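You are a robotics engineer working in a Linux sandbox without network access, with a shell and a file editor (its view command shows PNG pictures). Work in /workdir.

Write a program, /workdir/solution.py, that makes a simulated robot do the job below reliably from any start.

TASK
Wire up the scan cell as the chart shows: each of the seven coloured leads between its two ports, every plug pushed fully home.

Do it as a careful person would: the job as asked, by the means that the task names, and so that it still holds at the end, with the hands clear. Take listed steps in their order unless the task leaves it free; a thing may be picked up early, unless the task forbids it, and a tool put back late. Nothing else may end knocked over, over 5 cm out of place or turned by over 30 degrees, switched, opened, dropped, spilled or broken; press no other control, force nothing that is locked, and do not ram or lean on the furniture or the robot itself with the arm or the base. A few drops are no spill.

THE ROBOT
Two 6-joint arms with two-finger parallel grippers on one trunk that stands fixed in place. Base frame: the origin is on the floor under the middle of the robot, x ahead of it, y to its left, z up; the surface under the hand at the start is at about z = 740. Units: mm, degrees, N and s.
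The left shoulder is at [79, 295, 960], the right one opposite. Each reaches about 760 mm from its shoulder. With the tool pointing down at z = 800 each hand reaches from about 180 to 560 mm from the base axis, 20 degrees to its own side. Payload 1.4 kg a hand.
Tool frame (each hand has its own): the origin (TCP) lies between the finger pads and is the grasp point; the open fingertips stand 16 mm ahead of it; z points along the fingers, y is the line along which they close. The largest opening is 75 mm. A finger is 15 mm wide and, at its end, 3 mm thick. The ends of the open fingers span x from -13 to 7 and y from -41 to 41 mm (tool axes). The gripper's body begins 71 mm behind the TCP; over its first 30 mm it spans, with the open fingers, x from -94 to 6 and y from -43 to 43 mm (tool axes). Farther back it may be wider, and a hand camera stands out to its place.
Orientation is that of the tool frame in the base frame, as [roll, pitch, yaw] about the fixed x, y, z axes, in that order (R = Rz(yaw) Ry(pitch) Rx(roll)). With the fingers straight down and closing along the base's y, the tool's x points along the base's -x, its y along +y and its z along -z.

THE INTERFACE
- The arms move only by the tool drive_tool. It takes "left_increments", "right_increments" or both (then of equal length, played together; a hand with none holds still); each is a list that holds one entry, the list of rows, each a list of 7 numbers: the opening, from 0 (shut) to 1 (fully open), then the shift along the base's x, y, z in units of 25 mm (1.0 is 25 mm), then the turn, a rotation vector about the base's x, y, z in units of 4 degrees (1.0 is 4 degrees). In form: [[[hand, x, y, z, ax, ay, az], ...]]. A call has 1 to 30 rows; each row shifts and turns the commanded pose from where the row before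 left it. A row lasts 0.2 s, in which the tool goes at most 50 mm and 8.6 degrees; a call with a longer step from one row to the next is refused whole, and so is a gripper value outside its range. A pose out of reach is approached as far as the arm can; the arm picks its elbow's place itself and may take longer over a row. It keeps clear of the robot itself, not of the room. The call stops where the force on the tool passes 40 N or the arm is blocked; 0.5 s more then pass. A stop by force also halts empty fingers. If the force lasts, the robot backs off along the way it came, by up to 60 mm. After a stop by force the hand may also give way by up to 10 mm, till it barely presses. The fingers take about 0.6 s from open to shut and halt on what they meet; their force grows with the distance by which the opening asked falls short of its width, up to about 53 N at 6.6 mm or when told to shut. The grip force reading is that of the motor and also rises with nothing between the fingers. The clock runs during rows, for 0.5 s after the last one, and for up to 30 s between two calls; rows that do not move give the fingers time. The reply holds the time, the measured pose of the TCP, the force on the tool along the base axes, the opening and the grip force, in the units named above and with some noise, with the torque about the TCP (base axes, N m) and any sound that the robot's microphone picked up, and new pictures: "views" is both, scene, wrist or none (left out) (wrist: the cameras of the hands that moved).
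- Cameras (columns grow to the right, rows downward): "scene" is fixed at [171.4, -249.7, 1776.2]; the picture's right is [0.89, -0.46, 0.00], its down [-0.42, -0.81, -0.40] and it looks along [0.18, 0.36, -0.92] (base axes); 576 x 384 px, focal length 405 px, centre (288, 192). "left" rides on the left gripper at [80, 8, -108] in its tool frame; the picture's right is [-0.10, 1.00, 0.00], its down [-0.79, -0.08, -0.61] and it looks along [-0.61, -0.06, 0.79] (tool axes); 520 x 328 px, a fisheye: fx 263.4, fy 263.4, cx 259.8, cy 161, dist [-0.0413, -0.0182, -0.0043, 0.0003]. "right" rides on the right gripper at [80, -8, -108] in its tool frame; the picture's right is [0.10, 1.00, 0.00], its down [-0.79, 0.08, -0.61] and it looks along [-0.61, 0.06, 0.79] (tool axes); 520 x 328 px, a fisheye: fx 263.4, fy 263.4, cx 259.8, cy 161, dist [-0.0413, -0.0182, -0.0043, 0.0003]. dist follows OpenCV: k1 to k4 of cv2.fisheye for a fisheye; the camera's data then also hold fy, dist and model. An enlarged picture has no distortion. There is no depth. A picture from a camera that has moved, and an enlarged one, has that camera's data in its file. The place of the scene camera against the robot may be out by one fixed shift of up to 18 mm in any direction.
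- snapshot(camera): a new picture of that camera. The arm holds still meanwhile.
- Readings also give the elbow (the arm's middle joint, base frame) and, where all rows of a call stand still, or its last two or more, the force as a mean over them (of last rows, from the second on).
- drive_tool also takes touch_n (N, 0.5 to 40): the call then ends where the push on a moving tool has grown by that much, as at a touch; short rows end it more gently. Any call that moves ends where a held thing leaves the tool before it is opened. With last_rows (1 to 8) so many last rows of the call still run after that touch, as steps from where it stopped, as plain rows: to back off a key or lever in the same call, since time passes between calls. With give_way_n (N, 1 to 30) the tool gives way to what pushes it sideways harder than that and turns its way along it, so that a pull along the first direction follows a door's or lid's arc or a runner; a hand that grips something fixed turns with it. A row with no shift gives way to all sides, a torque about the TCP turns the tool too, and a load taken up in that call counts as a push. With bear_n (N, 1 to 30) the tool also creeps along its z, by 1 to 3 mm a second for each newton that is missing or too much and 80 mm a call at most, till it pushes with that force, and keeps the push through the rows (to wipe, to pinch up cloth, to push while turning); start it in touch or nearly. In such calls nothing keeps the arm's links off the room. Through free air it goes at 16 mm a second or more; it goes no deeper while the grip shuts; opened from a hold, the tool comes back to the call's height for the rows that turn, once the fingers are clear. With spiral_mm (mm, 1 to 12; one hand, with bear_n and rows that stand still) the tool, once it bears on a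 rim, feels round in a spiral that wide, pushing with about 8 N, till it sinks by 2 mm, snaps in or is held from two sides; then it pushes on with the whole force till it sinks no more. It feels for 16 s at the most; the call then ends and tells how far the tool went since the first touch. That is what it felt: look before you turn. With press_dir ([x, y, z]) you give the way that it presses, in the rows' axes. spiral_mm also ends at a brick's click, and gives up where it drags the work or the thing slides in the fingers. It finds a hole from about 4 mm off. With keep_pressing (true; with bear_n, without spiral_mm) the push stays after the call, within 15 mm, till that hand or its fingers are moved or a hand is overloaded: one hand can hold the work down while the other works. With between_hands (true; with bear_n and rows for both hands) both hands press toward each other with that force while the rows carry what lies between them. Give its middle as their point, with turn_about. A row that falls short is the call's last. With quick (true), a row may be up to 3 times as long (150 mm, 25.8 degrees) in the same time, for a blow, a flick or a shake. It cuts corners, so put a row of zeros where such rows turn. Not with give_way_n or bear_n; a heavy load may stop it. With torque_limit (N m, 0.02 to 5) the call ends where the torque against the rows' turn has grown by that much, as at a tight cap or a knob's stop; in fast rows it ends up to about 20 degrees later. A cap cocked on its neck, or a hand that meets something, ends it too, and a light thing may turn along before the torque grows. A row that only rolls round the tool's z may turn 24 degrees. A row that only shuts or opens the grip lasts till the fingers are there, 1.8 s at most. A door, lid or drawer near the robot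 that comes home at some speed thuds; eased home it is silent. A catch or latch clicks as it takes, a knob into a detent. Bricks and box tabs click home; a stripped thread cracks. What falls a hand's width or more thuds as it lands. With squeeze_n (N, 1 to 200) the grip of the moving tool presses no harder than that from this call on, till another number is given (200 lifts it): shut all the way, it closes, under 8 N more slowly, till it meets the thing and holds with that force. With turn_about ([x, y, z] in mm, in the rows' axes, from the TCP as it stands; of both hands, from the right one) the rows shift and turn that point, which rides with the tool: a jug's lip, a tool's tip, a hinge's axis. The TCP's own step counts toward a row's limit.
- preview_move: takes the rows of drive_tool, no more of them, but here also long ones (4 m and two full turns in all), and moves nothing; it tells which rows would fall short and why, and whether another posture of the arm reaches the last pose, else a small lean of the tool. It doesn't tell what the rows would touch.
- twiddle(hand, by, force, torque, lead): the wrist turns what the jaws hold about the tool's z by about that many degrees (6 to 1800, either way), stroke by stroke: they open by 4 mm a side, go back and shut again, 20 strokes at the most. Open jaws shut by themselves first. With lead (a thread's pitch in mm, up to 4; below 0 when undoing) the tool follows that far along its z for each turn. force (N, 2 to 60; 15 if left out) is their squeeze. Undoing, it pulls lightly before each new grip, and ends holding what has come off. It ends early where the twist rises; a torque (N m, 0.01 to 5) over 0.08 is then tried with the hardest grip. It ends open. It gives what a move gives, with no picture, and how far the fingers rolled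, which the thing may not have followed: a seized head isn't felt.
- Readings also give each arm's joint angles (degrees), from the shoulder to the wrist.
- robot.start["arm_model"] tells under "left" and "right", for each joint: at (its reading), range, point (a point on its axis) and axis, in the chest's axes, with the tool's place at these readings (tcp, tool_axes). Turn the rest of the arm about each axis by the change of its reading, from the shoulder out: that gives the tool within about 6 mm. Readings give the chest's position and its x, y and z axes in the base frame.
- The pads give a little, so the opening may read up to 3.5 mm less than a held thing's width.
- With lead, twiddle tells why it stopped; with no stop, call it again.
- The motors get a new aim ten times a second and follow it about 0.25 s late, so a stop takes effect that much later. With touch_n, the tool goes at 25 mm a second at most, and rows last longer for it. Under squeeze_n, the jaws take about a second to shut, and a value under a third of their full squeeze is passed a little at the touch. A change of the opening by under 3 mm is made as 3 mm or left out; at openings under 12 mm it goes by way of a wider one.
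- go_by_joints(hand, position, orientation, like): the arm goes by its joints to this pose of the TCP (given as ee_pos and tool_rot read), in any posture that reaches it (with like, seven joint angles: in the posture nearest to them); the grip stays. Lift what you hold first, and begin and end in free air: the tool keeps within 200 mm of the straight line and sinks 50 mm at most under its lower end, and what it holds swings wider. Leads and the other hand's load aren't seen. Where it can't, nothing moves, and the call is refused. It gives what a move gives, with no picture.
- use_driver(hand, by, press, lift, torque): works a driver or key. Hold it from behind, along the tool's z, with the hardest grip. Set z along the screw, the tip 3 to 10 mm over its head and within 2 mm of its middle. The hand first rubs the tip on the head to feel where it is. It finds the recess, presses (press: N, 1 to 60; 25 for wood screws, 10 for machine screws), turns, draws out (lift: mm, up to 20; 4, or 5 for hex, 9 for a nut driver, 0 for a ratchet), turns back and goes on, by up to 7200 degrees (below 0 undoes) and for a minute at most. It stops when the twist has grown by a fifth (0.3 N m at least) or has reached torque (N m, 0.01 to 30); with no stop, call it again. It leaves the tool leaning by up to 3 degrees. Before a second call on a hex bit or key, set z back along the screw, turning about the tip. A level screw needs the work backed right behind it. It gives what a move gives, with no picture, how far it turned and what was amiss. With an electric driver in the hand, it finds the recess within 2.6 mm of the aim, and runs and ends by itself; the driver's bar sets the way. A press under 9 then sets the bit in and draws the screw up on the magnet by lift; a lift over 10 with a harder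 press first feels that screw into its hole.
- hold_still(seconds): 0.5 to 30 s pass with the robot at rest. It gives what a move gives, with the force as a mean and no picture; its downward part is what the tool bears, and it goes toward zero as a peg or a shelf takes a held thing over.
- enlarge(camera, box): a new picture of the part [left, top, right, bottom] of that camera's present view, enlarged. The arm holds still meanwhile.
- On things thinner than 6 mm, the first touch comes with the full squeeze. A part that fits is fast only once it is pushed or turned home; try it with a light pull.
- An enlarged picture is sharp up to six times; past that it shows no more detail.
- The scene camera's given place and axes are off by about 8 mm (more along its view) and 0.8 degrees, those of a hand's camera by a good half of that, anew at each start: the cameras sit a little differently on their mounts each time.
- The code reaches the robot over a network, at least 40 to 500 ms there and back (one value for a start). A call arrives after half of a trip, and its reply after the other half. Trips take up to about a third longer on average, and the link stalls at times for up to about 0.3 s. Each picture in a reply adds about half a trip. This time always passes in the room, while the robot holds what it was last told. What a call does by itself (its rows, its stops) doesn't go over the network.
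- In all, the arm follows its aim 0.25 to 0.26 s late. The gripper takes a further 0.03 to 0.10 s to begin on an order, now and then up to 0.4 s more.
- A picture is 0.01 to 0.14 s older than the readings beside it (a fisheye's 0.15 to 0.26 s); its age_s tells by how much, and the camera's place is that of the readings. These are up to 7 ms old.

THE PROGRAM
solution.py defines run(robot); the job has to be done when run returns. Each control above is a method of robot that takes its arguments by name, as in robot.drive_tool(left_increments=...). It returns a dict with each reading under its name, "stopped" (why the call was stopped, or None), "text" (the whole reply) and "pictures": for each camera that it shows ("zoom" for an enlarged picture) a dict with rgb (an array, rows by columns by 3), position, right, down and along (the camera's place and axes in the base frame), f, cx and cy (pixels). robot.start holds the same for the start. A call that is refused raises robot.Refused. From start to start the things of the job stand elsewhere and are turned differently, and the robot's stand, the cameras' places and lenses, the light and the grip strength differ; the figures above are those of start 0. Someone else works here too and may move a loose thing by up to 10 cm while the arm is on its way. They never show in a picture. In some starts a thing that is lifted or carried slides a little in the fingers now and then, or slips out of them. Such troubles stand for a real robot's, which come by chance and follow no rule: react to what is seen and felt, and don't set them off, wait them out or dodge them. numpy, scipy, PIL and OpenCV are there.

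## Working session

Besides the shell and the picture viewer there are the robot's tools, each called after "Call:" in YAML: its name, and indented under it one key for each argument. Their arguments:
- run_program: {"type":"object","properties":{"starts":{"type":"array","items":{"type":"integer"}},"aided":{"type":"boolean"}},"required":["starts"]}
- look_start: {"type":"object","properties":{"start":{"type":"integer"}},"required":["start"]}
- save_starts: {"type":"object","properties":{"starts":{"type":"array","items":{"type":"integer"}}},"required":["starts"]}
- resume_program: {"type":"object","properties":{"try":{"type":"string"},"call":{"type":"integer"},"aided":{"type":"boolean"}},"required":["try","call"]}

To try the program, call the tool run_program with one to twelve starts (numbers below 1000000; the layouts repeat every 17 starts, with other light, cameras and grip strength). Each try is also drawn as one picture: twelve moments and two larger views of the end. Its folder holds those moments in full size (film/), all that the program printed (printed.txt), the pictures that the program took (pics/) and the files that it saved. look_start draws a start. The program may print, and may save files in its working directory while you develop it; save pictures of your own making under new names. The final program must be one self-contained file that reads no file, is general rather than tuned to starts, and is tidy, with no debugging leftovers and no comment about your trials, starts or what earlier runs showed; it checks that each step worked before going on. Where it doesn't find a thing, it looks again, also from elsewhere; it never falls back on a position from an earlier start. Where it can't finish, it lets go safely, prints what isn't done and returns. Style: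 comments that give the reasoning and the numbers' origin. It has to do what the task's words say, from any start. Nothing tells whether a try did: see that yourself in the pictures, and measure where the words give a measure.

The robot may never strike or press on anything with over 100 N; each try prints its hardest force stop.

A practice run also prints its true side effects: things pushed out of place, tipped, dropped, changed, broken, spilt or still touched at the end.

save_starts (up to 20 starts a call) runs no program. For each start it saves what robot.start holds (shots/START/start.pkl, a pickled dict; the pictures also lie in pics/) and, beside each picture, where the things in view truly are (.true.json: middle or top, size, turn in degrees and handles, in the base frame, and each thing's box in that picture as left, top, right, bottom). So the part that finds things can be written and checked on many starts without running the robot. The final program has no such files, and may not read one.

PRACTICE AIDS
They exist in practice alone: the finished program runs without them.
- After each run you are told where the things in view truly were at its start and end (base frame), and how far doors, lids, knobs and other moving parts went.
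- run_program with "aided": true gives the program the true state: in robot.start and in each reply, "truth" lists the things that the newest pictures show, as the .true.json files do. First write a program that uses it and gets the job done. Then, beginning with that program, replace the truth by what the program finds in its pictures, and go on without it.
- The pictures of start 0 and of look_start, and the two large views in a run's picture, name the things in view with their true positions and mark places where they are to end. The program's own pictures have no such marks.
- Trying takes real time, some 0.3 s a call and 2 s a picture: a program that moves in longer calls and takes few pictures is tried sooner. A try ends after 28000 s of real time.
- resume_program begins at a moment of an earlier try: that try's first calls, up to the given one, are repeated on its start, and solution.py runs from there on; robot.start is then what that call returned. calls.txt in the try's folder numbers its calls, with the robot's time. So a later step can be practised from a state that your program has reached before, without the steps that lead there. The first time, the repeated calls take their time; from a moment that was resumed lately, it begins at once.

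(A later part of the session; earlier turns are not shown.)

```bash
cd /workdir && cat build.sh && sed -n 1,520p solution.py
```

```text
#!/bin/bash
cd /workdir
python3 - "$@" <<'P'
import sys,glob,re
src='\n\n\n'.join(open(f).read().strip('\n') for f in sorted(glob.glob('src/*.py')))+'\n'
open('dev/sol.py','w').write(src)
if sys.argv[1:]: out=src+''.join(open(f).read() for f in ['dev/tail.py']+sys.argv[1:])
else: out=re.sub(r'(?m)^ +log\(.*\n','',src)
open('solution.py','w').write(out)
P
python3 -m py_compile solution.py; date
"""Wire up the scan cell: seven coloured leads, fourteen plugs.

The arms' readings are degrees off, while a port leaves about 1.5 mm of play.
So everything is measured with the hand cameras, by fitting the known shapes
of the devices, the plugs and the fingers to the edges in a picture.

Each round looks at the whole table anew and then deals with one plug, so a
plug that was moved, has slipped or was torn out is simply found again. At the
end every plug's depth is measured, and any that stands out is pushed again.

Places are given in the cell frame: origin on the table under the middle of
the controller's front, x into the devices, y to the left, z up. A plug's
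frame lies in the middle of its body, with x toward its nose. Poses are 4 x 4
matrices; units are mm, degrees and N.
"""
from collections import Counter
from copy import copy
from functools import lru_cache
from itertools import combinations, permutations, product
from typing import NamedTuple

import cv2
import numpy as np
from scipy import fft
from scipy.linalg import block_diag
from scipy.spatial.transform import Rotation


# ---------------------------------------------------------------- the parts
# Sizes were measured by fitting these shapes to close-ups from many sides.

class Device(NamedTuple):
    y: float             # middle of its front, along the row
    width: float
    pitch: float         # between its ports
    name_height: float   # of the letters on its top
    light: bool          # grey with black print, not dark with white print
    ports: tuple         # from left to right, as labelled


DEVICES = {
    "LINE SENSOR": Device(310, 94.5, 42, 8.64, False, ("DATA", "SYNC")),
    "LIGHT GATE": Device(195, 59.3, 0, 6.21, False, ("OUT",)),
    "SCAN CONTROLLER": Device(0, 254.8, 40, 8.02, True,
                              ("DATA", "SYNC", "GATE", "LAMP", "STAGE", "POWER")),
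    "SIGNAL LAMP": Device(-190, 59.3, 0, 5.38, False, ("IN",)),
    "ROTARY STAGE": Device(-295, 94.5, 42, 7.58, False, ("USB", "POWER")),
    "POWER SUPPLY": Device(-415, 94.5, 42, 7.31, True, ("A", "B")),
}
DEVICE_HEIGHT, DEVICE_DEPTH, DEVICE_ROUNDING = 55.7, 74, 2.2
PORT_HEIGHT = 31.5
TABLE_ENDS = (-635, 535)
PORT_Y = {(name, label): d.y + d.pitch * ((len(d.ports) - 1) / 2 - i)
          for name, d in DEVICES.items() for i, label in enumerate(d.ports)}


class Connector(NamedTuple):
    nose: float          # length of the plug's metal part
    rim: tuple           # outer width and height of the port's bright rim
    keyed: bool          # flat, so that it fits in one attitude only


RJ45 = Connector(13, (14.7, 10.8), True)
USB = Connector(9, (14.9, 7.4), True)
JACK = Connector(14, (6.1, 6.1), False)
BARREL = Connector(10, (8.15, 8.15), False)


class Lead(NamedTuple):
    hue: float           # as an angle from red; black has none
    saturation: float    # the least that it shows, in deep shade or a blurred picture
    connector: Connector
    ports: tuple


# The rows of the chart "SCAN CELL WIRING".
LEADS = {
    "blue": Lead(220, 0.22, RJ45, (("SCAN CONTROLLER", "DATA"), ("LINE SENSOR", "DATA"))),
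    "yellow": Lead(50, 0.3, JACK, (("SCAN CONTROLLER", "SYNC"), ("LINE SENSOR", "SYNC"))),
    "green": Lead(128, 0.16, JACK, (("SCAN CONTROLLER", "GATE"), ("LIGHT GATE", "OUT"))),
    "orange": Lead(20, 0.28, JACK, (("SCAN CONTROLLER", "LAMP"), ("SIGNAL LAMP", "IN"))),
    "purple": Lead(270, 0.14, USB, (("SCAN CONTROLLER", "STAGE"), ("ROTARY STAGE", "USB"))),
    "red": Lead(1, 0.28, BARREL, (("SCAN CONTROLLER", "POWER"), ("POWER SUPPLY", "A"))),
    "black": Lead(None, 0, BARREL, (("ROTARY STAGE", "POWER"), ("POWER SUPPLY", "B"))),
}
PORT_COLOUR = {port: colour for colour, lead in LEADS.items() for port in lead.ports}

BODY = np.array([15, 8, 6.5])   # half the length, width and height of any plug's body
BOOT = 11                       # length of the cone between body and cable
FULL_OPENING = 75
TIP = np.array([5.5, 0, 16])    # tool frame: the fingertips' corner nearest the camera


# ----------------------------------------------------------------- geometry

inv = np.linalg.inv
norm = np.linalg.norm


def pose(rotation, place):
    result = np.eye(4)
    result[:3, :3], result[:3, 3] = rotation, place
    return result


def shift(x=0.0, y=0.0, z=0.0):
    return pose(np.eye(3), (x, y, z))


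def turn(x=0.0, y=0.0, z=0.0):
    """The turn by a rotation vector."""
    return pose(cv2.Rodrigues(np.radians(np.array([x, y, z], float)))[0], (0, 0, 0))


def twist(six):
    """The pose with this shift (first three) and rotation vector (last three)."""
    return shift(*six[:3]) @ turn(*six[3:])


def untwist(T):
    return np.r_[T[:3, 3], Rotation.from_matrix(T[:3, :3]).as_rotvec(degrees=True)]


def between(a, b):
    """The shift and the rotation vector, along fixed axes, from pose a to pose b."""
    return np.r_[(b - a)[:3, 3], untwist(b @ inv(a))[3:]]


def moved(T, way):
    """The inverse of between: the pose that lies this way from T."""
    return pose((turn(*way[3:]) @ T)[:3, :3], T[:3, 3] + way[:3])


def hinge(point, axis, angle):
    rotation = cv2.Rodrigues(axis * np.radians(angle))[0]
    return pose(rotation, point - rotation @ point)


def apply(T, points):
    return np.asarray(points, float) @ T[:3, :3].T + T[:3, 3]


def unit(v):
    return v / np.maximum(norm(v, axis=-1, keepdims=True), 1e-9)


def heading(T):
    return np.degrees(np.arctan2(T[1, 0], T[0, 0]))


def flat(T):
    """The frame on the table under T, with its heading."""
    return shift(*T[:2, 3]) @ turn(z=heading(T))


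def roll(T):
    """How far T is turned about its x from lying flat, either way up."""
    return (np.degrees(np.arctan2(T[2, 1], T[2, 2])) + 90) % 180 - 90


def hand_pose(tip, yaw, lean):
    """The tool with its fingertips at tip, pointing down and, by lean, ahead."""
    return shift(*tip) @ turn(z=yaw) @ turn(y=180 - lean) @ shift(*-TIP)


def port_range(colour):
    """The y of a lead's right port and of its left one."""
    return sorted(PORT_Y[port] for port in LEADS[colour].ports)


def port_side(port):
    """1 for the left one of a lead's ports, and -1 for the right one."""
    return np.sign(PORT_Y[port] - np.mean(port_range(PORT_COLOUR[port])))


def home_pose(port):
    """Where a plug is when its body meets the device's front."""
    return shift(-BODY[0], PORT_Y[port], PORT_HEIGHT)


# ------------------------------------------------------------------- shapes
# A shape is a table of edge points, one in a row: place (3), direction of
# the edge (3), way to its brighter side (3; zero where unknown).

def edges(points, along, bright):
    ones = np.ones((len(points), 3))
    return np.c_[points, along * ones, bright * ones]


def grid(xs, ys, zs):
    return np.stack(np.meshgrid(xs, ys, zs, indexing="ij"), -1).reshape(-1, 3).astype(float)


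def arc(cx, cy, rx, ry, start, end):
    a = np.radians(np.linspace(start, end, 24))
    return list(zip(cx + rx * np.cos(a), cy + ry * np.sin(a)))


def stem(x):
    return [(x, -9), (x, 109)]


# The labels' bold sans-serif capitals, 100 high: advance and pen strokes.
GLYPHS = {
    " ": (40, []),
    "A": (105, [[(12, -6), (52.5, 106), (93, -6)], [(30, 33), (75, 33)]]),
    "B": (105, [stem(20), [(20, 92), *arc(58, 72, 24, 20, 90, -90), (20, 52),
                           *arc(60, 30, 28, 22, 90, -90), (20, 8)]]),
    "C": (105, [arc(56, 50, 39.5, 43.3, 35, 325)]),
    "D": (105, [stem(20), [(20, 92), *arc(48, 50, 40.5, 42, 90, -90), (20, 8)]]),
    "E": (97, [stem(20), [(20, 92), (80, 92)], [(20, 50.6), (76, 50.6)], [(20, 8), (83, 8)]]),
    "G": (113, [[*arc(57, 50, 40.5, 43.3, 38, 305), (94, 20), (94, 44.6), (69, 44.6)]]),
    "H": (105, [stem(20), stem(85), [(20, 51.5), (85, 51.5)]]),
    "I": (40, [stem(20)]),
    "L": (89, [stem(20), [(20, 8), (76, 8)]]),
    "M": (121, [stem(19.5), stem(101.5), [(24, 106), (60.5, -4), (97, 106)]]),
    "N": (105, [stem(19.5), stem(85.5), [(20, 104), (85, -4)]]),
    "O": (113, [arc(56.5, 50, 40, 43.3, 0, 360)]),
    "P": (97, [stem(20), [(20, 92), *arc(55, 67.6, 26.5, 24.4, 90, -90), (20, 43.2)]]),
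    "R": (105, [stem(20), [(20, 92), *arc(60, 69, 26.5, 23, 90, -90), (20, 46)],
                [(62, 44), (94, -6)]]),
    "S": (97, [[*arc(48.5, 72, 30, 21.5, 15, 255), *arc(48, 28.5, 33, 22, 75, -165)]]),
    "T": (89, [stem(44.4), [(10, 92), (79, 92)]]),
    "U": (105, [[(19, 109), *arc(52.3, 37, 33.3, 30.4, 180, 360), (85.6, 109)]]),
    "W": (137, [[(9, 106), (38.5, -4), (68.6, 104), (99, -4), (128, 106)]]),
    "Y": (97, [[(10, 106), (48.5, 44), (87, 106)], [(48.5, 44), (48.5, -9)]]),
}
KERNING = {"AT": -11, "TA": -11, "LY": -13, "RY": -5, "L ": -3, "Y ": -3}


def typeset(text):
    """The text in ink, 100 px high in a margin of 20, with its foot in row 20."""
    x, strokes = 0, []
    for i, letter in enumerate(text):
        advance, lines = GLYPHS[letter]
        strokes += [np.round((np.array(line) + (x + 20, 20)) * 8).astype(np.int32)
                    for line in lines]
        x += advance + KERNING.get(text[i:i + 2], 0)
    ink = np.zeros((141, x + 41), np.uint8)
    cv2.polylines(ink, strokes, False, 255, 1, shift=3)
    ink = cv2.dilate(ink, cv2.getStructuringElement(cv2.MORPH_ELLIPSE, (21, 17)))
    ink[:20] = ink[121:] = 0
    return ink


def print_edges(text, middle, up, height, contrast):
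    """The outline of a printed text; contrast is 1 for light ink, -1 for dark."""
    ink = typeset(text)
    axes = np.array([(0, -1, 0), up], float)
    parts = []
    for contour in cv2.findContours(ink, cv2.RETR_LIST, cv2.CHAIN_APPROX_NONE)[0]:
        c = contour[:, 0] - (np.array(ink.shape[::-1]) - 1) / 2
        ahead, behind = unit(np.roll(c, -6, 0) - c), unit(c - np.roll(c, 6, 0))
        keep = (np.sum(ahead * behind, 1) > 0.9) & (np.arange(len(c)) % 20 == 10)   # no corners
        along = unit(ahead + behind)[keep]
        parts.append(edges(middle + c[keep] @ axes * height / 100, along @ axes,
                           contrast * (along[:, ::-1] * (1, -1)) @ axes))
    return np.vstack(parts)


def box_outline(half, rounding, eye, spacing):
    """The silhouette of a rounded box about the origin, as seen from eye."""
    core = np.asarray(half) - rounding
    parts = []
    for axis, along in enumerate(np.eye(3)):
        for signs in ((-1, -1), (-1, 1), (1, -1), (1, 1)):
            out = np.insert(signs, axis, 0)
            if np.sum((eye - out * core) * out > 0) == 1:   # one of its two faces shows
                count = int(2 * core[axis] / spacing)
                points = out * core + np.linspace(-1, 1, count)[:, None] * along * core
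                normal = unit(np.cross(along, points - eye))
                normal *= np.sign(normal @ out)[:, None]
                parts.append(edges(points + rounding * normal, along, normal))
    return np.vstack(parts)


@lru_cache(None)
def device_markings(name):
    """A device's port rims and labels: those on its front, and those on its top."""
    device = DEVICES[name]
    contrast = -1 if device.light else 1
    off_centre = 0.23   # all print lies this much to the left
    front = []
    top = [print_edges(name, (22.5, device.y + off_centre, DEVICE_HEIGHT), (1, 0, 0),
                       device.name_height, contrast)]
    for label in device.ports:
        y = PORT_Y[name, label]
        height = {"POWER": 5.97, "STAGE": 6.82}.get(label, 8.05)   # long words are set smaller
        front.append(print_edges(label, (0, y + off_centre, 14.8), (0, 0, 1), height, contrast))
        top.append(print_edges(label, (9, y + off_centre, DEVICE_HEIGHT), (1, 0, 0),
                               height, contrast))
        connector = LEADS[PORT_COLOUR[name, label]].connector
        if connector.keyed:
            out = np.repeat([(0, 1, 0), (0, 0, 1), (0, -1, 0), (0, 0, -1)], 6, 0)
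            ring = out + out[:, [0, 2, 1]] * np.tile(np.linspace(-0.7, 0.7, 6), 4)[:, None]
        else:
            ring = out = np.c_[np.zeros(24), arc(0, 0, 1, 1, 0, 345)]
        # On grey the 0.95 mm rim does not show, but the darker hole in it does.
        half = np.r_[0, connector.rim] / 2 - 0.95 * device.light
        front.append(edges((0, y, PORT_HEIGHT) + ring * half, np.cross(out, (1, 0, 0)),
                           -contrast * out))
    return np.vstack(front), np.vstack(top)


def row_shape(eye):
    """The six devices as seen from eye."""
    parts = []
    for name, device in DEVICES.items():
        half = np.array([DEVICE_DEPTH, device.width, DEVICE_HEIGHT]) / 2
        middle = np.array([half[0], device.y, half[2]])
        box = box_outline(half, DEVICE_ROUNDING, eye - middle, 1.5)
        box[:, :3] += middle
        if device.light:
            box[:, 6:9] = 0   # may be lighter or darker than the table
        # Farther back, flanges, fins and fittings break the outline.
        parts.append(box[(box[:, 0] < 4) | ((box[:, 0] < 40) & (box[:, 2] > half[2]))])
        front, top = device_markings(name)
        parts.append(front)
        if eye[2] - DEVICE_HEIGHT > 0.25 * abs(eye[0]):   # at a flatter view the top smears
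            parts.append(top)
    return np.vstack(parts)


def plug_shape(eye, inset=0.18):
    """A plug's body and boot as seen from eye. The nose mirrors its surroundings,
    so it has no edges to rely on. The body's rounded edges fade out early, by inset."""
    body = box_outline(BODY - inset, 1.8, eye, 0.8)
    ray = unit(body[:, :3] - eye)
    nearest = body[:, :3] - ray * (np.sum(body[:, 1:3] * ray[:, 1:], 1)
                                   / np.sum(ray[:, 1:] ** 2, 1))[:, None]
    hidden = np.interp(nearest[:, 0], (-28, -15, -12), (3.5, 5, 0))   # radius of cable and boot
    parts = [body[norm(nearest[:, 1:], axis=1) > hidden]]
    across = unit(np.cross((1, 0, 0), eye))
    part = np.linspace(0.1, 0.9, 10)[:, None]
    for out in (across, -across):
        points = (BODY[0] + part * BOOT) * np.array([-1, 0, 0]) + out * (4.7 - 1.7 * part)
        ray = unit(points - eye)
        cuts = np.sort([(s * (BODY + 0.5) - points) / (ray + 1e-9) for s in (-1, 1)], 0)
        beside_body = cuts[0].max(1) > cuts[1].min(1)
        parts.append(edges(points[beside_body], unit(points[1] - points[0]), out))
    return np.vstack(parts)


# Points in a plug's frame: round all of it, round its nose, at its body's corners,
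# inside what has the lead's colour, and on the first of its cable.
PLUG_HULL = np.vstack([grid((-16, 16), (-9, 9), (-7.5, 7.5)), grid((-30, 27), (-4, 4), (-3, 3))])
NOSE_HULL = grid((14, 31), (-8, 8), (-7, 5))
PLUG_CORNERS = grid(*np.outer(BODY - 0.6, (-1, 1)))
PLUG_CORE = np.vstack([grid(range(-12, 13, 4), (-5, 0, 5), 0), grid(range(-28, -15, 2), 0, 0)])
PLUG_TAIL = grid(range(-34, -21, 2), 0, 0)

# A finger's outline as its camera sees it, from the front edge of the pad round
# the tip to the outer ridge: tool frame, with y counted outward from the pad.
FINGER = np.array([(-26, 0, -11), (-16.5, 0, 2), (-5.5, 0, 15.5), (5.5, 0, 16),
                   (5.5, 2.4, 16), (5.2, 6.7, -11), (8.4, 23.5, -52.7)])


def open_fingers_shape(_eye):
    parts = []
    for side in (1, -1):
        line = (FINGER + (0, FULL_OPENING / 2, 0)) * (1, side, 1)
        outward = [(-1, 0, 1), (-1, 0, 1), (0, 0, 1), (0, 0, 1), (0, side, 0), (0, side, 0)]
        for a, b, out in zip(line, line[1:], outward):
            parts.append(edges(np.linspace(a, b, 22)[3:-3], unit(b - a), np.array(out)))
    return np.vstack(parts)


def hand_hulls(opening):
    """Convex point sets, in the tool frame, that cover the hand in its own camera."""
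    root = np.array([(15, 20, -67), (12, 0, -67), (-66, 0, -67), (-10, 34, -67), (8, 0, -11)])
    hulls = [(piece + (0, opening / 2, 0)) * (1, side, 1) for side in (1, -1)
             for piece in (np.vstack([FINGER[:6], root[4:]]), np.vstack([FINGER[[0, 5, 6]], root]))]
    return hulls + [grid((-94, 15), range(-60, 61, 20), (-66, -130))]


@lru_cache(None)
def hand_surface(opening):
    """Points all over the fingers, the gripper's body and the camera, in the tool frame."""
    z = np.r_[16:-12:-3, -16:-70:-6]
    front = np.interp(z, (-70, -13, 2, 16), (-67, -27.5, -16.5, -5.5))
    ridge = np.interp(z, FINGER[:3:-1, 2], FINGER[:3:-1, 1])
    finger = np.vstack([np.c_[front + part * (TIP[0] - front), opening / 2 + y, z]
                        for part in (0, 0.5, 1) for y in (0 * z, 2.4 + part * (ridge - 2.4))])
    return np.vstack([finger, finger * (1, -1, 1), grid((-94, -44, 6), (-45, 45), (-71, -110)),
                      grid((40, 70, 105), (-30, 0, 30), (-90, -130))])


# ----------------------------------------------------------------- pictures

class Fit(NamedTuple):
    offset: np.ndarray   # the twist from the expected pose
    spread: np.ndarray   # its covariance
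    match: float         # share of the shape's visible edge points that the picture has
    seen: int            # number of visible edge points


class Layer(NamedTuple):
    """Images of one lead."""
    sharp: np.ndarray    # it is darker than its surroundings, with true edges
    even: np.ndarray     # the same, alike in light and shade, but with edges 0.17 mm inward
    mask: np.ndarray     # 1 on it and 0 elsewhere


class Plug(NamedTuple):
    colour: str
    pose: np.ndarray
    score: float         # from 0 to 1: how well its outline and its colour match

    def hangs_in_port(self):
        return self.pose[0, 3] > -32 and self.pose[2, 3] > 26


def sample(image, pixels):
    """The image at an array of pixels with two leading axes."""
    if not pixels.size:
        return np.zeros(pixels.shape[:2])
    return cv2.remap(image, pixels.astype(np.float32), None, cv2.INTER_LINEAR,
                     borderMode=cv2.BORDER_REPLICATE)


def blur(image, width):
    return cv2.GaussianBlur(image, (0, 0), width)


def variances(*deviations):
    return np.diag(np.square(deviations))


def ramp(value, zero, one):
    return np.clip((value - zero) / (one - zero), 0, 1)


class View:
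    """A picture from a hand camera. Its attribute camera is the camera's pose."""

    def __init__(self, picture, camera, mount, opening):
        self.camera = camera
        self.focal = picture["f"]
        self.centre = np.array([picture["cx"], picture["cy"]]) - 0.5
        # The lightest quarter of any picture is white table or grey housing.
        rgb = blur(np.float32(picture["rgb"]), 0.8)
        least = rgb.min(2)
        white = np.median(rgb[least >= np.percentile(least, 75)], 0) + 1
        self.rgb = rgb * (white.mean() / white)
        self.chroma = self.rgb @ np.complex64(np.exp(2j * np.pi * np.arange(3) / 3))
        self.grey = self.rgb.mean(2)
        self.saturation = np.abs(self.chroma) / (3 * self.grey + 15)
        # The square root evens out the grain between light and shade.
        self.tone = np.sqrt(self.rgb + 4) / 4
        self.free = np.pad(np.ones(np.subtract(self.grey.shape, 6), np.uint8), 3)
        self.layers = {}
        for hull in hand_hulls(opening):
            self.hide(apply(camera @ inv(mount), hull))

    def project(self, points):
        """Pixels of points in the camera's frame."""
        return points[..., :2] / np.maximum(points[..., 2:], 1) * self.focal + self.centre

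    def pixels(self, points):
        """Pixels of points in the cell frame."""
        return self.project(apply(inv(self.camera), points))

    def hide(self, points):
        """Leave the convex hull of these points out of all further fits."""
        hull = cv2.convexHull(np.round(self.pixels(points)).astype(np.int32))
        cv2.fillConvexPoly(self.free, hull, 0)

    def without(self, poses, hull=PLUG_HULL):
        """A copy in which the plugs at these poses are hidden."""
        view = copy(self)
        view.free = self.free.copy()
        for T in poses:
            view.hide(apply(T, hull))
        return view

    def layer(self, colour):
        if colour not in self.layers:
            self.layers[colour] = (self.black_layer() if LEADS[colour].hue is None
                                   else self.hue_layer(LEADS[colour]))
        return self.layers[colour]

    def hue_layer(self, lead):
        # Each pixel is taken as a mix of grey and the two nearest of the leads' hues. So
        # shadows and all the other leads count as nothing.
        gaps = np.radians([(other.hue - lead.hue) % 360 for other in LEADS.values()
                           if other.hue not in (None, lead.hue)])
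        turned = self.chroma * np.complex64(np.exp(-1j * np.radians(lead.hue)))
        slant = np.float32(np.where(turned.imag > 0, np.tan(gaps.min()), np.tan(gaps.max())))
        amount = np.maximum(turned.real - turned.imag / slant, 0)
        return Layer(-amount / (8 * np.sqrt(cv2.blur(self.grey, (21, 21)) + 4)),
                     -amount / (5 * self.grey + 25) / lead.saturation,
                     ramp(self.saturation / lead.saturation, 0.35, 0.85)
                     * ramp(amount / (np.abs(self.chroma) + 0.1), 0.4, 0.6))

    def black_layer(self):
        # The hand's shadow is as dark as a black plug in the light, but wider than two
        # plugs side by side. Against its surroundings black has a third of the light.
        value = self.rgb.max(2)
        smooth, ground = blur(value, 1.5), np.zeros_like(value)
        for rows in np.array_split(np.arange(len(value)), 5):   # the table's scale changes with the row
            ray = self.camera[:3, :3] @ (0, rows.mean() - self.centre[1], self.focal)
            size = max(int(-22 * ray[2] / self.camera[2, 3]), 5) * 2 + 1
            ground[rows] = cv2.morphologyEx(smooth, cv2.MORPH_CLOSE, np.ones((size, size)))[rows]
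        return Layer(np.sqrt(value + 4) / 4, value / 150,
                     ramp(value / (ground + 1), 0.5, 0.3) * ramp(self.saturation, 0.18, 0.1))

    def cover(self, colour, points):
        """How surely each point shows the colour, from 0 to 1; NaN where it is hidden."""
        pixels = self.pixels(points)
        return np.where(sample(self.free, pixels), sample(self.layer(colour).mask, pixels), np.nan)

    def draw(self, shape, T):
        """The visible edge points of a shape at the pose T in the camera's frame: their
        places, pixels, normals toward the bright side, and whether that side is known."""
        table = shape(inv(T)[:3, 3])
        points = apply(T, table[:, :3])
        pixels = self.project(points)
        keep = (sample(self.free, pixels[None])[0] > 0) & (points[:, 2] > 20)
        table, points, pixels = table[keep], points[keep], pixels[keep]
        along, bright = (self.project(points + 0.1 * table[:, i:i + 3] @ T[:3, :3].T) - pixels
```

```bash
cd /workdir && sed -n 520,1010p solution.py
```

```text
        along, bright = (self.project(points + 0.1 * table[:, i:i + 3] @ T[:3, :3].T) - pixels
                         for i in (3, 6))
        normals = unit(along)[:, ::-1] * (-1, 1)
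        normals[np.sum(normals * bright, 1) < 0] *= -1
        return table[:, :3], pixels, normals, table[:, 6:].any(1)

    def search(self, image, shape, guesses, reach, coarse):
        """Slide each guessed pose over the picture by up to reach pixels, in steps of
        coarse, to where the edge directions agree most. Gives the poses, best first."""
        drawings = [(T, *self.draw(shape, T)) for T in guesses]
        drawings = [drawing for drawing in drawings if len(drawing[1]) >= 20]
        if not drawings:
            return []
        covered = np.vstack([drawing[2] for drawing in drawings])
        low = np.maximum(covered.min(0) - reach - 3 * coarse, 0).astype(int)
        high = (covered.max(0) + reach + 3 * coarse).astype(int)
        small = cv2.resize(image[low[1]:high[1], low[0]:high[0]], None, fx=1 / coarse,
                           fy=1 / coarse, interpolation=cv2.INTER_AREA)
        dy, dx = np.gradient(blur(small, 0.7))
        slope = np.hypot(dx, dy) + 1e-6
        way, strength = (dx + 1j * dy) / slope, slope / (slope + 0.04)
        steps = int(reach / coarse)
        size = [fft.next_fast_len(max(n, steps) + steps + 1) for n in small.shape]
        # Squaring a direction makes it the same as its opposite.
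        spectra = fft.fft2([strength * way, strength * way ** 2], size)
        found = []
        for T, places, pixels, normals, signed in drawings:
            u, v = np.round((pixels - low + 0.5) / coarse - 0.5).astype(int).T
            normal = normals @ (1, 1j)
            marks = np.zeros_like(spectra)
            np.add.at(marks, (1 - signed, v, u), np.where(signed, normal, normal ** 2))
            score = fft.ifft2(np.sum(spectra * fft.fft2(marks).conj(), 0)).real
            score = np.roll(score, (steps, steps), (0, 1))[:2 * steps + 1, :2 * steps + 1]
            best = np.unravel_index(score.argmax(), score.shape)
            depth = apply(T, places)[:, 2].mean()
            slide = (np.array(best[::-1]) - steps) * coarse / self.focal * depth
            found.append((score[best] / (len(places) + 20), shift(*slide) @ T))
        return [T for _, T in sorted(found, key=lambda item: -item[0])]

    def scale(self, T):
        """Pixels to the mm at a pose."""
        return self.focal / max((inv(self.camera) @ T)[2, 3], 60)

    def slide(self, image, guesses, reach):
        """The same as search for a plug, with poses in the cell frame and reach in mm."""
        scale = self.scale(guesses[0])
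        found = self.search(image, plug_shape, inv(self.camera) @ guesses, reach * scale,
                            int(0.7 * scale + 1))
        return [self.camera @ T for T in found]

    def raised(self, T, z):
        """The pose T, moved along its line of sight to the height z."""
        ray = (self.camera - T)[:3, 3]
        return shift(*ray * (z - T[2, 3]) / ray[2]) @ T


def nearest_edges(image, pixels, normals, signed, reach):
    """For each pixel, the way along its normal to the likeliest edge, and from 0 to 1
    how clear that edge is (the grain makes slopes of up to about 0.025)."""
    ways = np.arange(-np.ceil(reach) - 1.5, np.ceil(reach) + 2)
    lines = pixels[:, None] + normals[:, None] * ways[:, None]
    aside = 1.5 * (normals[:, ::-1] * (1, -1))[:, None]
    slope = np.diff(sum(sample(image, lines + k * aside) for k in (-1, 0, 1)) / 3)
    slope = np.where(signed[:, None], slope, np.abs(slope))
    before, here, after = slope[:, :-2], slope[:, 1:-1], slope[:, 2:]
    ways = ways[1:-2] + 0.5
    peak = np.maximum(here, 0) * (here >= before) * (here > after)
    best = np.argmax(peak / (peak + 0.05) * np.exp(-0.5 * (ways / reach) ** 2), 1)
    before, here, after, peak = (a[np.arange(len(best)), best] for a in (before, here, after, peak))
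    summit = 0.5 * (before - after) / np.minimum(before - 2 * here + after, -1e-9)
    return ways[best] + np.clip(summit, -0.5, 0.5), peak ** 2 / (peak ** 2 + 0.025 ** 2)


def refine(sights, shape, prior, offset):
    """Pull a shape onto the nearest edges in one or more pictures. A sight consists of a view,
    its image, place(offset), which gives the shape's pose in the camera's frame, and the reach
    in pixels for each round. prior is the covariance of offset about zero."""
    # A seventh unknown is how far the light bleeds into the dark: about half a pixel.
    firmness = inv(block_diag(prior, 0.5 ** 2))
    for stage in range(len(sights[0][3])):
        rows = []
        for view, image, place, reaches in sights:
            places, pixels, normals, signed = view.draw(shape, place(offset))
            varied = [view.project(apply(place(offset + step), places)) for step in 0.01 * np.eye(6)]
            rows.append(np.column_stack([
                np.sum((varied - pixels) * normals, 2).T / 0.01, signed,
                *nearest_edges(image, pixels, normals, signed, reaches[stage]),
                np.full(len(places), reaches[stage])]))
        rows = np.vstack(rows)
        if len(rows) < 20:
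            return Fit(offset, prior, 0.0, 0)
        slope, (gap, trust, reach) = rows[:, :7], rows[:, 7:].T
        step = np.zeros(7)
        for _ in range(5):
            # Far edges belong to something else. Neighbours share their errors, so
            # each counts as uncertain by the whole reach.
            miss = gap - slope @ step
            weight = trust / (1 + (miss / (0.4 * reach)) ** 2) ** 2 / reach ** 2
            spread = inv(slope.T * weight @ slope + firmness)
            step = spread @ (slope.T * weight @ gap - firmness[:, :6] @ offset)
        offset = offset + step[:6]
    match = np.mean(trust * (np.abs(gap - slope @ step) < 0.7 * reach))
    return Fit(offset, spread[:6, :6], match, len(rows))


def occupied(views, colour, points):
    """From 0 to 1, whether a lead is at each point: all cameras that see it show so."""
    return np.nan_to_num(np.fmin.reduce([view.cover(colour, points) for view in views]))


def shows(views, colour, T, points=PLUG_CORE):
    """From 0 to 1, whether a plug at this pose would have the colour."""
    cover = np.array([view.cover(colour, apply(T, points)[None]) for view in views])
    return np.nansum(cover) / max(np.isfinite(cover).sum(), 1)


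def fit_plug(views, colour, guesses, prior):
    """The plug that best matches the pictures near one of the guessed poses. prior is the
    covariance of its shift and turn from there."""
    plugs = [Plug(colour, np.eye(4), 0.0)]
    for guess in guesses:
        sights = [(view, view.layer(colour).sharp, lambda x, T=inv(view.camera) @ guess: T @ twist(x),
                   np.maximum(1.5, view.scale(guess) * np.array([3, 2, 1.4, 1, 0.6, 0.4])))
                  for view in views if shows([view], colour, guess) > 0]
        if sights:
            fit = refine(sights, plug_shape, prior, np.zeros(6))
            T = guess @ twist(fit.offset)
            # The body looks the same from both ends: only the cable tells them apart.
            score = (fit.match * min(1, fit.seen / 60) * min(1, shows(views, colour, T) + 0.2)
                     * (0.6 + 0.4 * ramp(shows(views, colour, T, PLUG_TAIL), 0.2, 0.7)))
            plugs.append(Plug(colour, T, score - 0.003 * fit.offset @ inv(prior) @ fit.offset))
    return max(plugs, key=lambda plug: plug.score)


def locate(views, view, colour, guesses, reach, height=8):
    """The plug that one of the views shows up to reach mm from a guessed pose, and likely
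    at about that height."""
    found = view.slide(view.layer(colour).sharp, guesses, reach)[:3]
    lying = fit_plug(views, colour, [flat(view.raised(T, BODY[2])) @ shift(z=BODY[2]) for T in found],
                     variances(5, 5, 0.5, 1, 1, 10))
    if lying.score > 0.8:
        return lying
    # It may rest on other leads, or its cable may have rolled it over.
    starts = [view.raised(T, z) @ turn(z=yaw) @ turn(y=pitch) for T in found for yaw in (0, 180)
              for z in (8, 12, 17, 23, 31) for pitch in (0, -18, 18)]
    starts.sort(key=lambda T: -shows(views, colour, T, np.vstack([PLUG_CORE, PLUG_TAIL])))
    tilted = fit_plug(views, colour, [T @ turn(x=roll) for T in starts[:4] for roll in (0, 45, 90, -45)],
                      variances(5, 5, 5, 20, 10, 10))
    doubt = 0.05 + 0.008 * abs(tilted.pose[2, 3] - height)   # the freer fit always matches better
    sunk = apply(tilted.pose, PLUG_CORNERS)[:, 2].min() < -4
    return tilted if tilted.score - doubt > lying.score and not sunk else lying


def find_in_port(views, port):
    """The plug that hangs in a port, however deep. Its score is low if there is none."""
    guesses = [home_pose(port) @ shift(-out) @ turn(x=angle)
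               for out in (0, 5, 10) for angle in (0, 40, 90, -40)]
    return fit_plug(views, PORT_COLOUR[port], guesses, variances(4, 1, 1, 15, 5, 5))


def fit_held(view, colour, expected, roll):
    """The plug between the fingers, which may have slid or tipped from the expected pose.
    roll is a further turn about its axis, which the result leaves out."""
    layer = view.layer(colour)
    votes = np.float32(np.where(layer.mask > 0, 1, -1) * view.free)
    whole = copy(view)
    whole.free = np.ones_like(view.free)   # the fingers lie behind it

    def area(T):
        # Edges alone could mistake its rear face, which is lit differently, for all of it.
        hull = cv2.convexHull(np.round(view.pixels(apply(T @ roll, PLUG_CORNERS))).astype(np.int32))
        inside = cv2.fillConvexPoly(np.zeros_like(view.free), hull, 1)
        return cv2.mean(votes, inside)[0] * cv2.countNonZero(inside) / (300 * view.scale(expected) ** 2)

    def fitted(guess, prior):
        T = inv(view.camera) @ guess
        fit = refine([(whole, layer.even, lambda x: T @ twist(x) @ roll, (6, 4, 3, 2, 2, 2))],
                     lambda eye: plug_shape(eye, 0.35), prior, np.zeros(6))
        T = guess @ twist(fit.offset)
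        return Plug(colour, T, np.sqrt(fit.match) * area(T))

    kept = fitted(expected, variances(1.2, 1, 1, 1.5, 1.5, 1.5))
    slides = sorted(grid(range(-12, 13, 3), 0, range(-4, 5)), key=norm)
    guesses = [max((kept.pose @ shift(*way) @ turn(y=pitch) for way in slides),
                   key=lambda T: area(T) - 3e-4 * np.sum((T - expected)[:3, 3] ** 2))
               for pitch in range(-20, 21, 4)]
    slid = max((fitted(T, variances(8, 2, 4, 1.5, 4, 1.5)) for T in sorted(guesses, key=area)[-3:]),
               key=lambda plug: plug.score)
    # Where it was gripped is known better than one picture can tell.
    return slid if slid.score > 1.12 * kept.score else kept


def find_plug(views, colour):
    """The likeliest plug of a colour, anywhere on the table."""
    xs, ys = range(-350, -2), range(-620, 520)
    plane = grid(xs, ys, BODY[2]).reshape(len(xs), len(ys), 3)
    best = Plug(colour, np.eye(4), 0.0)
    for view in views:
        # A body is 16 mm wide; a cable has 4, and two side by side have 8. Gaps of a cable's
        # width count half, as one may lie across the body.
        mask = np.uint8(view.cover(colour, plane) > 0.5)
        closed = cv2.morphologyEx(mask, cv2.MORPH_CLOSE, np.ones((7, 7)))
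        depth = sum(cv2.distanceTransform(m, cv2.DIST_L2, 5) for m in (mask, closed)) / 2
        depth[cv2.dilate(depth, np.ones((41, 41))) > 21] = 0   # a device or the floor
        if colour == "black":   # the shadows under seated plugs look alike, but have no cable
            parts = cv2.connectedComponents(cv2.dilate(mask * (plane[..., 0] < -20), np.ones((9, 9))))[1]
            depth *= np.isin(parts, parts[(plane[..., 0] < -75) & (mask > 0)])
        points, depth = plane[depth > 4.8], depth[depth > 4.8]
        for _ in range(4):
            if best.score > 0.75 or not depth.any():
                break
            middle = points[depth.argmax()]
            depth *= norm(points - middle, axis=1) > 16
            guesses = [shift(*middle) @ turn(z=yaw) for yaw in range(0, 360, 15)]
            best = max(best, locate(views, view, colour, guesses, 16), key=lambda plug: plug.score)
    return best


# --------------------------------------------------------------------- arms

FIRM, GENTLE = 200, 10   # squeezes: no limit, and one that leaves a cable round


class Arm:
    """One arm with its camera, and a Kalman filter for the errors of its readings."""

    JOINTS = [0, 1, 3, 4, 5, 6]   # the third of the seven readings is a dummy
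    # Parts of the filter's state, and how far off each may be at first.
    STAND, ZERO, SAG, HAND, MOUNT, PLAY = (slice(i, i + 6) for i in range(0, 36, 6))
    DOUBT = np.array([30, 100, 3, 0.2, 0.2, 1.5,        # the cell against the robot
                      2, 2, 2, 2, 2, 2,                 # the joints' zeros
                      0.1, 1, 1, 1, 1, 0.5,             # their sag under the hand's weight
                      2, 2, 2, 0.3, 0.3, 0.3,           # the fingers against the wrist
                      3, 3, 8, 0.5, 0.5, 0.5,           # the camera against the fingers
                      0.2, 0.15, 0.15, 0.3, 0.3, 0.3])  # the joints' play
    # N m per radian, from pushing on a device. The wrist is very soft.
    STIFFNESS = np.array([350, 400, 300, 12, 12, 10])
    # The row is first sought straight ahead, at the far end of the arms' reach.
    BASE = shift(-560, 0, -740)

    def __init__(self, robot, side):
        self.robot, self.side = robot, side
        self.sign = 1 if side == "left" else -1
        self.model = {key: np.array(value, float)
                      for key, value in robot.start["arm_model"][side].items()}
        self.chest = pose(np.transpose(robot.start["chest axes"]), robot.start["chest position"])
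        # Keep off the joints' ends, and off the stretched elbow, where fine moves go astray.
        self.limits = self.model["range"][self.JOINTS] + (4, -4)
        self.limits[2, 0] = 42
        self.state, self.spread = np.zeros(36), np.diag(self.DOUBT ** 2)
        self.angles = np.array(robot.start[side + "_joint angles"])[self.JOINTS]
        self.snaps = 0
        self.note(robot.start)
        self.nominal_mount = inv(self.read) @ self.given_camera(robot.start["pictures"][side])
        # aim is where the readings are to go; command adds the strain of a push to it.
        self.aim = self.command = self.read
        self.opening, self.squeeze, self.push = FULL_OPENING, FIRM, 0.0

    @staticmethod
    def given_camera(picture):
        axes = np.c_[picture["right"], picture["down"], picture["along"]]
        return pose(Rotation.from_matrix(axes).as_matrix(), picture["position"])

    def kinematics(self, angles):
        """The joints' points and axes and the tool's pose, in the base frame."""
        T, points, axes = self.chest, [], []
        for i, angle in zip(self.JOINTS, angles):
            point, axis = self.model["point"][i], self.model["axis"][i]
            points.append(apply(T, point))
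            axes.append(T[:3, :3] @ axis)
            T = T @ hinge(point, axis, angle - self.model["at"][i])
        tool = T @ pose(self.model["tool_axes"].T, self.model["tcp"])
        return np.array(points), np.array(axes), tool

    def listen(self, reply):
        """A plug snaps as it goes home."""
        for line in reply["text"].splitlines():
            if line.startswith("heard"):
                self.snaps += line.count("snap")

    def note(self, reply):
        """Take in a reply's readings."""
        def get(name):
            return np.array(reply[f"{self.side}_{name}"], float)

        self.read = pose(Rotation.from_euler("xyz", get("tool_rot"), degrees=True).as_matrix(),
                         get("ee_pos"))
        self.width, self.force = float(get("gripper_width")), get("contact_force")
        self.listen(reply)
        angles = get("joint angles")[self.JOINTS]
        # What was known of the joints' play fades as they move.
        travel = np.abs(angles - self.angles)
        kept = np.ones(36)
        kept[self.PLAY] = np.exp(-0.02 - (travel + travel.mean()) / 10)
        self.state = self.state * kept
        self.spread = (self.spread * np.outer(kept, kept)
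                       + np.diag((1 - kept ** 2) * self.DOUBT ** 2))
        self.angles = angles
        self.points, self.axes, _ = self.kinematics(angles)

    def bent(self, T, angles):
        """What becomes of the tool's pose T when the joints turn on by these angles."""
        for i in reversed(range(6)):
            T = hinge(self.points[i], self.axes[i], angles[i]) @ T
        return T

    def joint_errors(self, state, points, axes, tool):
        lever = np.cross(apply(tool, (0, 0, -110)) - points, (0, 0, -1))   # of the hand's weight
        load = np.sum(axes * lever, 1) / (300, 300, 300, 100, 100, 100)
        return state[self.ZERO] + state[self.SAG] * load + state[self.PLAY]

    def tool(self, state=None):
        """Where the tool truly is."""
        state = self.state if state is None else state
        T = self.bent(self.read, self.joint_errors(state, self.points, self.axes, self.read))
        return twist(state[self.STAND]) @ self.BASE @ T @ twist(state[self.HAND])

    def tip(self):
        return apply(self.tool(), TIP)

    def middle(self):
        """The y of the robot's middle."""
        return self.state[self.STAND][1]

    def mount(self, state=None):
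        return self.nominal_mount @ twist((self.state if state is None else state)[self.MOUNT])

    def camera(self, state=None):
        return self.tool(state) @ self.mount(state)

    def solve(self, goal):
        """The reading with which the tool is at goal, or as near as it gets, and whether
        it gets there."""
        # A wall may stand at an end of the table: keep the wrist and the camera 45 mm inside.
        ys = apply(goal, ((0, 0, -215), (105, 0, -110)))[:, 1]
        aside = max(np.clip(ys, TABLE_ENDS[0] + 45, TABLE_ENDS[1] - 45) - ys, key=abs)
        goal = (inv(twist(self.state[self.STAND]) @ self.BASE) @ shift(y=aside) @ goal
                @ inv(twist(self.state[self.HAND])))
        # The arms stand on a platform that ends at x = 165, z = 850. Keep the camera and the
        # gripper 15 mm farther off it than where the robot refuses to go.
        camera = (goal @ self.nominal_mount)[:3, 3]
        cramped = max(0, 235 - goal[0, 3], np.interp(camera[2], (900, 940), (205, 165)) - camera[0])
        goal = shift(cramped) @ goal
        angles = np.array([0.0, 40, 90, 20, 90, 0])   # elbow up, hand down
        for _ in range(20):
            points, axes, tool = self.kinematics(angles)
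            miss = between(tool, goal) * (1, 1, 1, 3, 3, 3)   # a degree counts as 3 mm
            if norm(miss) < 0.02:
                break
            slope = np.c_[np.radians(np.cross(axes, tool[:3, 3] - points)), 3 * axes]
            for _ in range(2):   # the second time without the joints that would pass their ends
                step = np.linalg.solve(slope @ slope.T + 0.02 * np.eye(6), slope @ miss)
                slope[np.clip(angles + step, *self.limits.T) == angles] = 0
            angles = np.clip(angles + step * min(1, 35 / np.abs(step).max()), *self.limits.T)
        errors = self.joint_errors(self.state, points, axes, tool)
        return self.kinematics(angles - errors)[2], norm(miss) + cramped + abs(aside) < 1

    def reaches(self, *goals):
        return all(self.solve(goal)[1] for goal in goals)

    # ---- looking

    def look(self, box):
        """A picture, enlarged from box."""
        reply = self.robot.enlarge(camera=self.side, box=list(box))
        self.listen(reply)
        picture = reply["pictures"]["zoom"]
        self.read = self.given_camera(picture) @ inv(self.nominal_mount)   # the arm creeps
        return View(picture, self.camera(), self.mount(), self.width)

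    def learn(self, view, image, shape, camera, guesses, reach):
        """Correct the state by a fixed shape in a picture; camera(state) is the camera's
        pose in that shape's frame. Tells how well the shape matches, or 0 if it isn't found."""
        expected = camera(self.state)
        slope = np.array([untwist(inv(expected) @ camera(self.state + step)) / 0.01
                          for step in 0.01 * np.eye(36)]).T
        prior = slope @ self.spread @ slope.T + variances(0.2, 0.2, 0.2, 0.05, 0.05, 0.05)

        def place(offset):
            return inv(expected @ twist(offset))

        draws = np.random.default_rng(0).multivariate_normal(np.zeros(6), prior, guesses)
        found = view.search(image, shape, [place(x) for x in [np.zeros(6), *draws]], reach, 2)
        fit = max((refine([(view, image, place, (6, 4, 3, 2, 2, 1.5))], shape, prior,
                          untwist(inv(T @ expected)))
                   for T in [inv(expected), *found[:1 + guesses // 20]]), key=lambda f: f.match)
        if fit.match < 0.4 or fit.seen < 80:
            return 0
        gain = self.spread @ slope.T @ inv(prior)
        self.state = self.state + gain @ fit.offset
        self.spread = self.spread - gain @ (prior - fit.spread) @ gain.T
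        self.spread = (self.spread + self.spread.T) / 2
        view.camera = self.camera()
        return fit.match

    def sight_row(self, view, guesses=0, reach=25):
        """Take a bearing on the devices. In red, both blue and black ones are dark."""
        return self.learn(view, view.tone[..., 0].copy(), row_shape, self.camera, guesses, reach)

    def sight_fingers(self):
        """Find out how the camera sits, from the fully open fingers."""
        view = self.look((150, 100, 370, 220))
        view.free[3:-3, 3:-3] = 1
        return self.learn(view, view.tone.mean(2), open_fingers_shape, self.mount, 200, 80)

    def seek(self, sight, lean, *places):
        """Try a sighting from one place after the other (mirrored for the right arm) and keep
        the best. Tells whether any worked."""
        before, results = (self.state, self.spread), []
        for x, y, z in places:
            self.state, self.spread = before
            self.move(hand_pose((x, y * self.sign, z), 0, lean), rest=3)
            results.append((sight(), self.state, self.spread))
            if results[-1][0] > 0.6:   # a wrong fit may still match half the shape
                break
        match, self.state, self.spread = max(results, key=lambda result: result[0])
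        return match > 0

    # ---- moving

    def send(self, stages, step, rest):
        """Go through stages of aim and push, by up to step mm a row, and then rest for some
        rows. Tells whether nothing stopped the arm."""
        rows = []
        for aim, push in stages:
            way = between(self.aim, aim)
            count = int(max(norm(way[:3]) / step, norm(way[3:]) / 7)
                        + abs(push - self.push) / 6) + 1
            for part in np.arange(1, count + 1) / count:
                command = self.strained(moved(self.aim, way * part),
                                        self.push + (push - self.push) * part)
                rows.append(between(self.command, command) / (25, 25, 25, 4, 4, 4))
                self.command = command
            self.aim, self.push = aim, push
        rows = [[self.opening / FULL_OPENING, *map(float, row)]
                for row in rows + [np.zeros(6)] * rest]
        for first in range(0, len(rows), 30):
            if not self.drive(rows[first:first + 30]):
                self.aim = self.command = self.read   # as the robot has it now
                self.push = 0.0
                return False
        return True

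    def drive(self, rows):
        """Tells whether all the rows were carried out."""
        try:
            reply = self.robot.drive_tool(**{self.side + "_increments": [rows]},
                                          squeeze_n=self.squeeze)
        except self.robot.Refused:
            return False
        self.note(reply)
        return not reply["stopped"] and "would meet" not in reply["text"]

    def strained(self, aim, push):
        """The command with which the tool stays at aim while it pushes straight at the
        devices: each joint is sent on by as much as it will give way. Just commanding a
        place beyond would tilt the hand by 14 degrees at 25 N and jam the plug."""
        levers = np.cross(apply(aim, TIP) - self.points, (0.001, 0, 0))
        return self.bent(aim, np.degrees(push * np.sum(self.axes * levers, 1) / self.STIFFNESS))

    def move(self, *goals, step=40, rest=0):
        """Take the tool through these poses. The way is reckoned from where it is, not from
        where it was sent: friction leaves it some millimetres off its command."""
        reading, within_reach = self.solve(self.tool())
        self.aim = self.command = reading if within_reach else self.read
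        return self.send([(self.solve(goal)[0], 0.0) for goal in goals], step, rest)

    def run_up(self, goal, point):
        """Poses that lead to goal, with a point of the tool on a straight line along x.
        After a small correction the joints stick or jump, and the tool ends 2 mm off. On
        this way each joint turns by more than its play and then slows down, always alike,
        so that the tool comes back to within 0.5 mm."""
        point = apply(goal, point)
        hinges = apply(self.BASE, self.points) + self.state[:3]
        slope = np.radians(np.cross(self.axes, point - hinges)).T
        back = np.array([-8, 0, 2])
        wrist = max(((-3, 2.5, 2), (-3, -2.5, -2)), key=lambda turns: abs(
            np.linalg.solve(slope[:, :3], back - slope[:, 3:] @ turns)[0]))
        away = np.r_[back, wrist @ self.axes[3:]]
        return [shift(*point) @ twist(part * away) @ shift(*-point) @ goal
                for part in (1, 1, 0.6, 0.3, 0.15, 0.07, 0)]

    def shove(self, aim, force):
        """Push at the devices for a moment. Held for long, that would count as a blocked arm."""
        self.send([(aim, 8), (aim, force), (aim, force), (aim, 0)], 2, 0)

    def grip(self, opening, squeeze=FIRM):
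        self.opening, self.squeeze = opening, squeeze
        self.send([], 1, 2)
```

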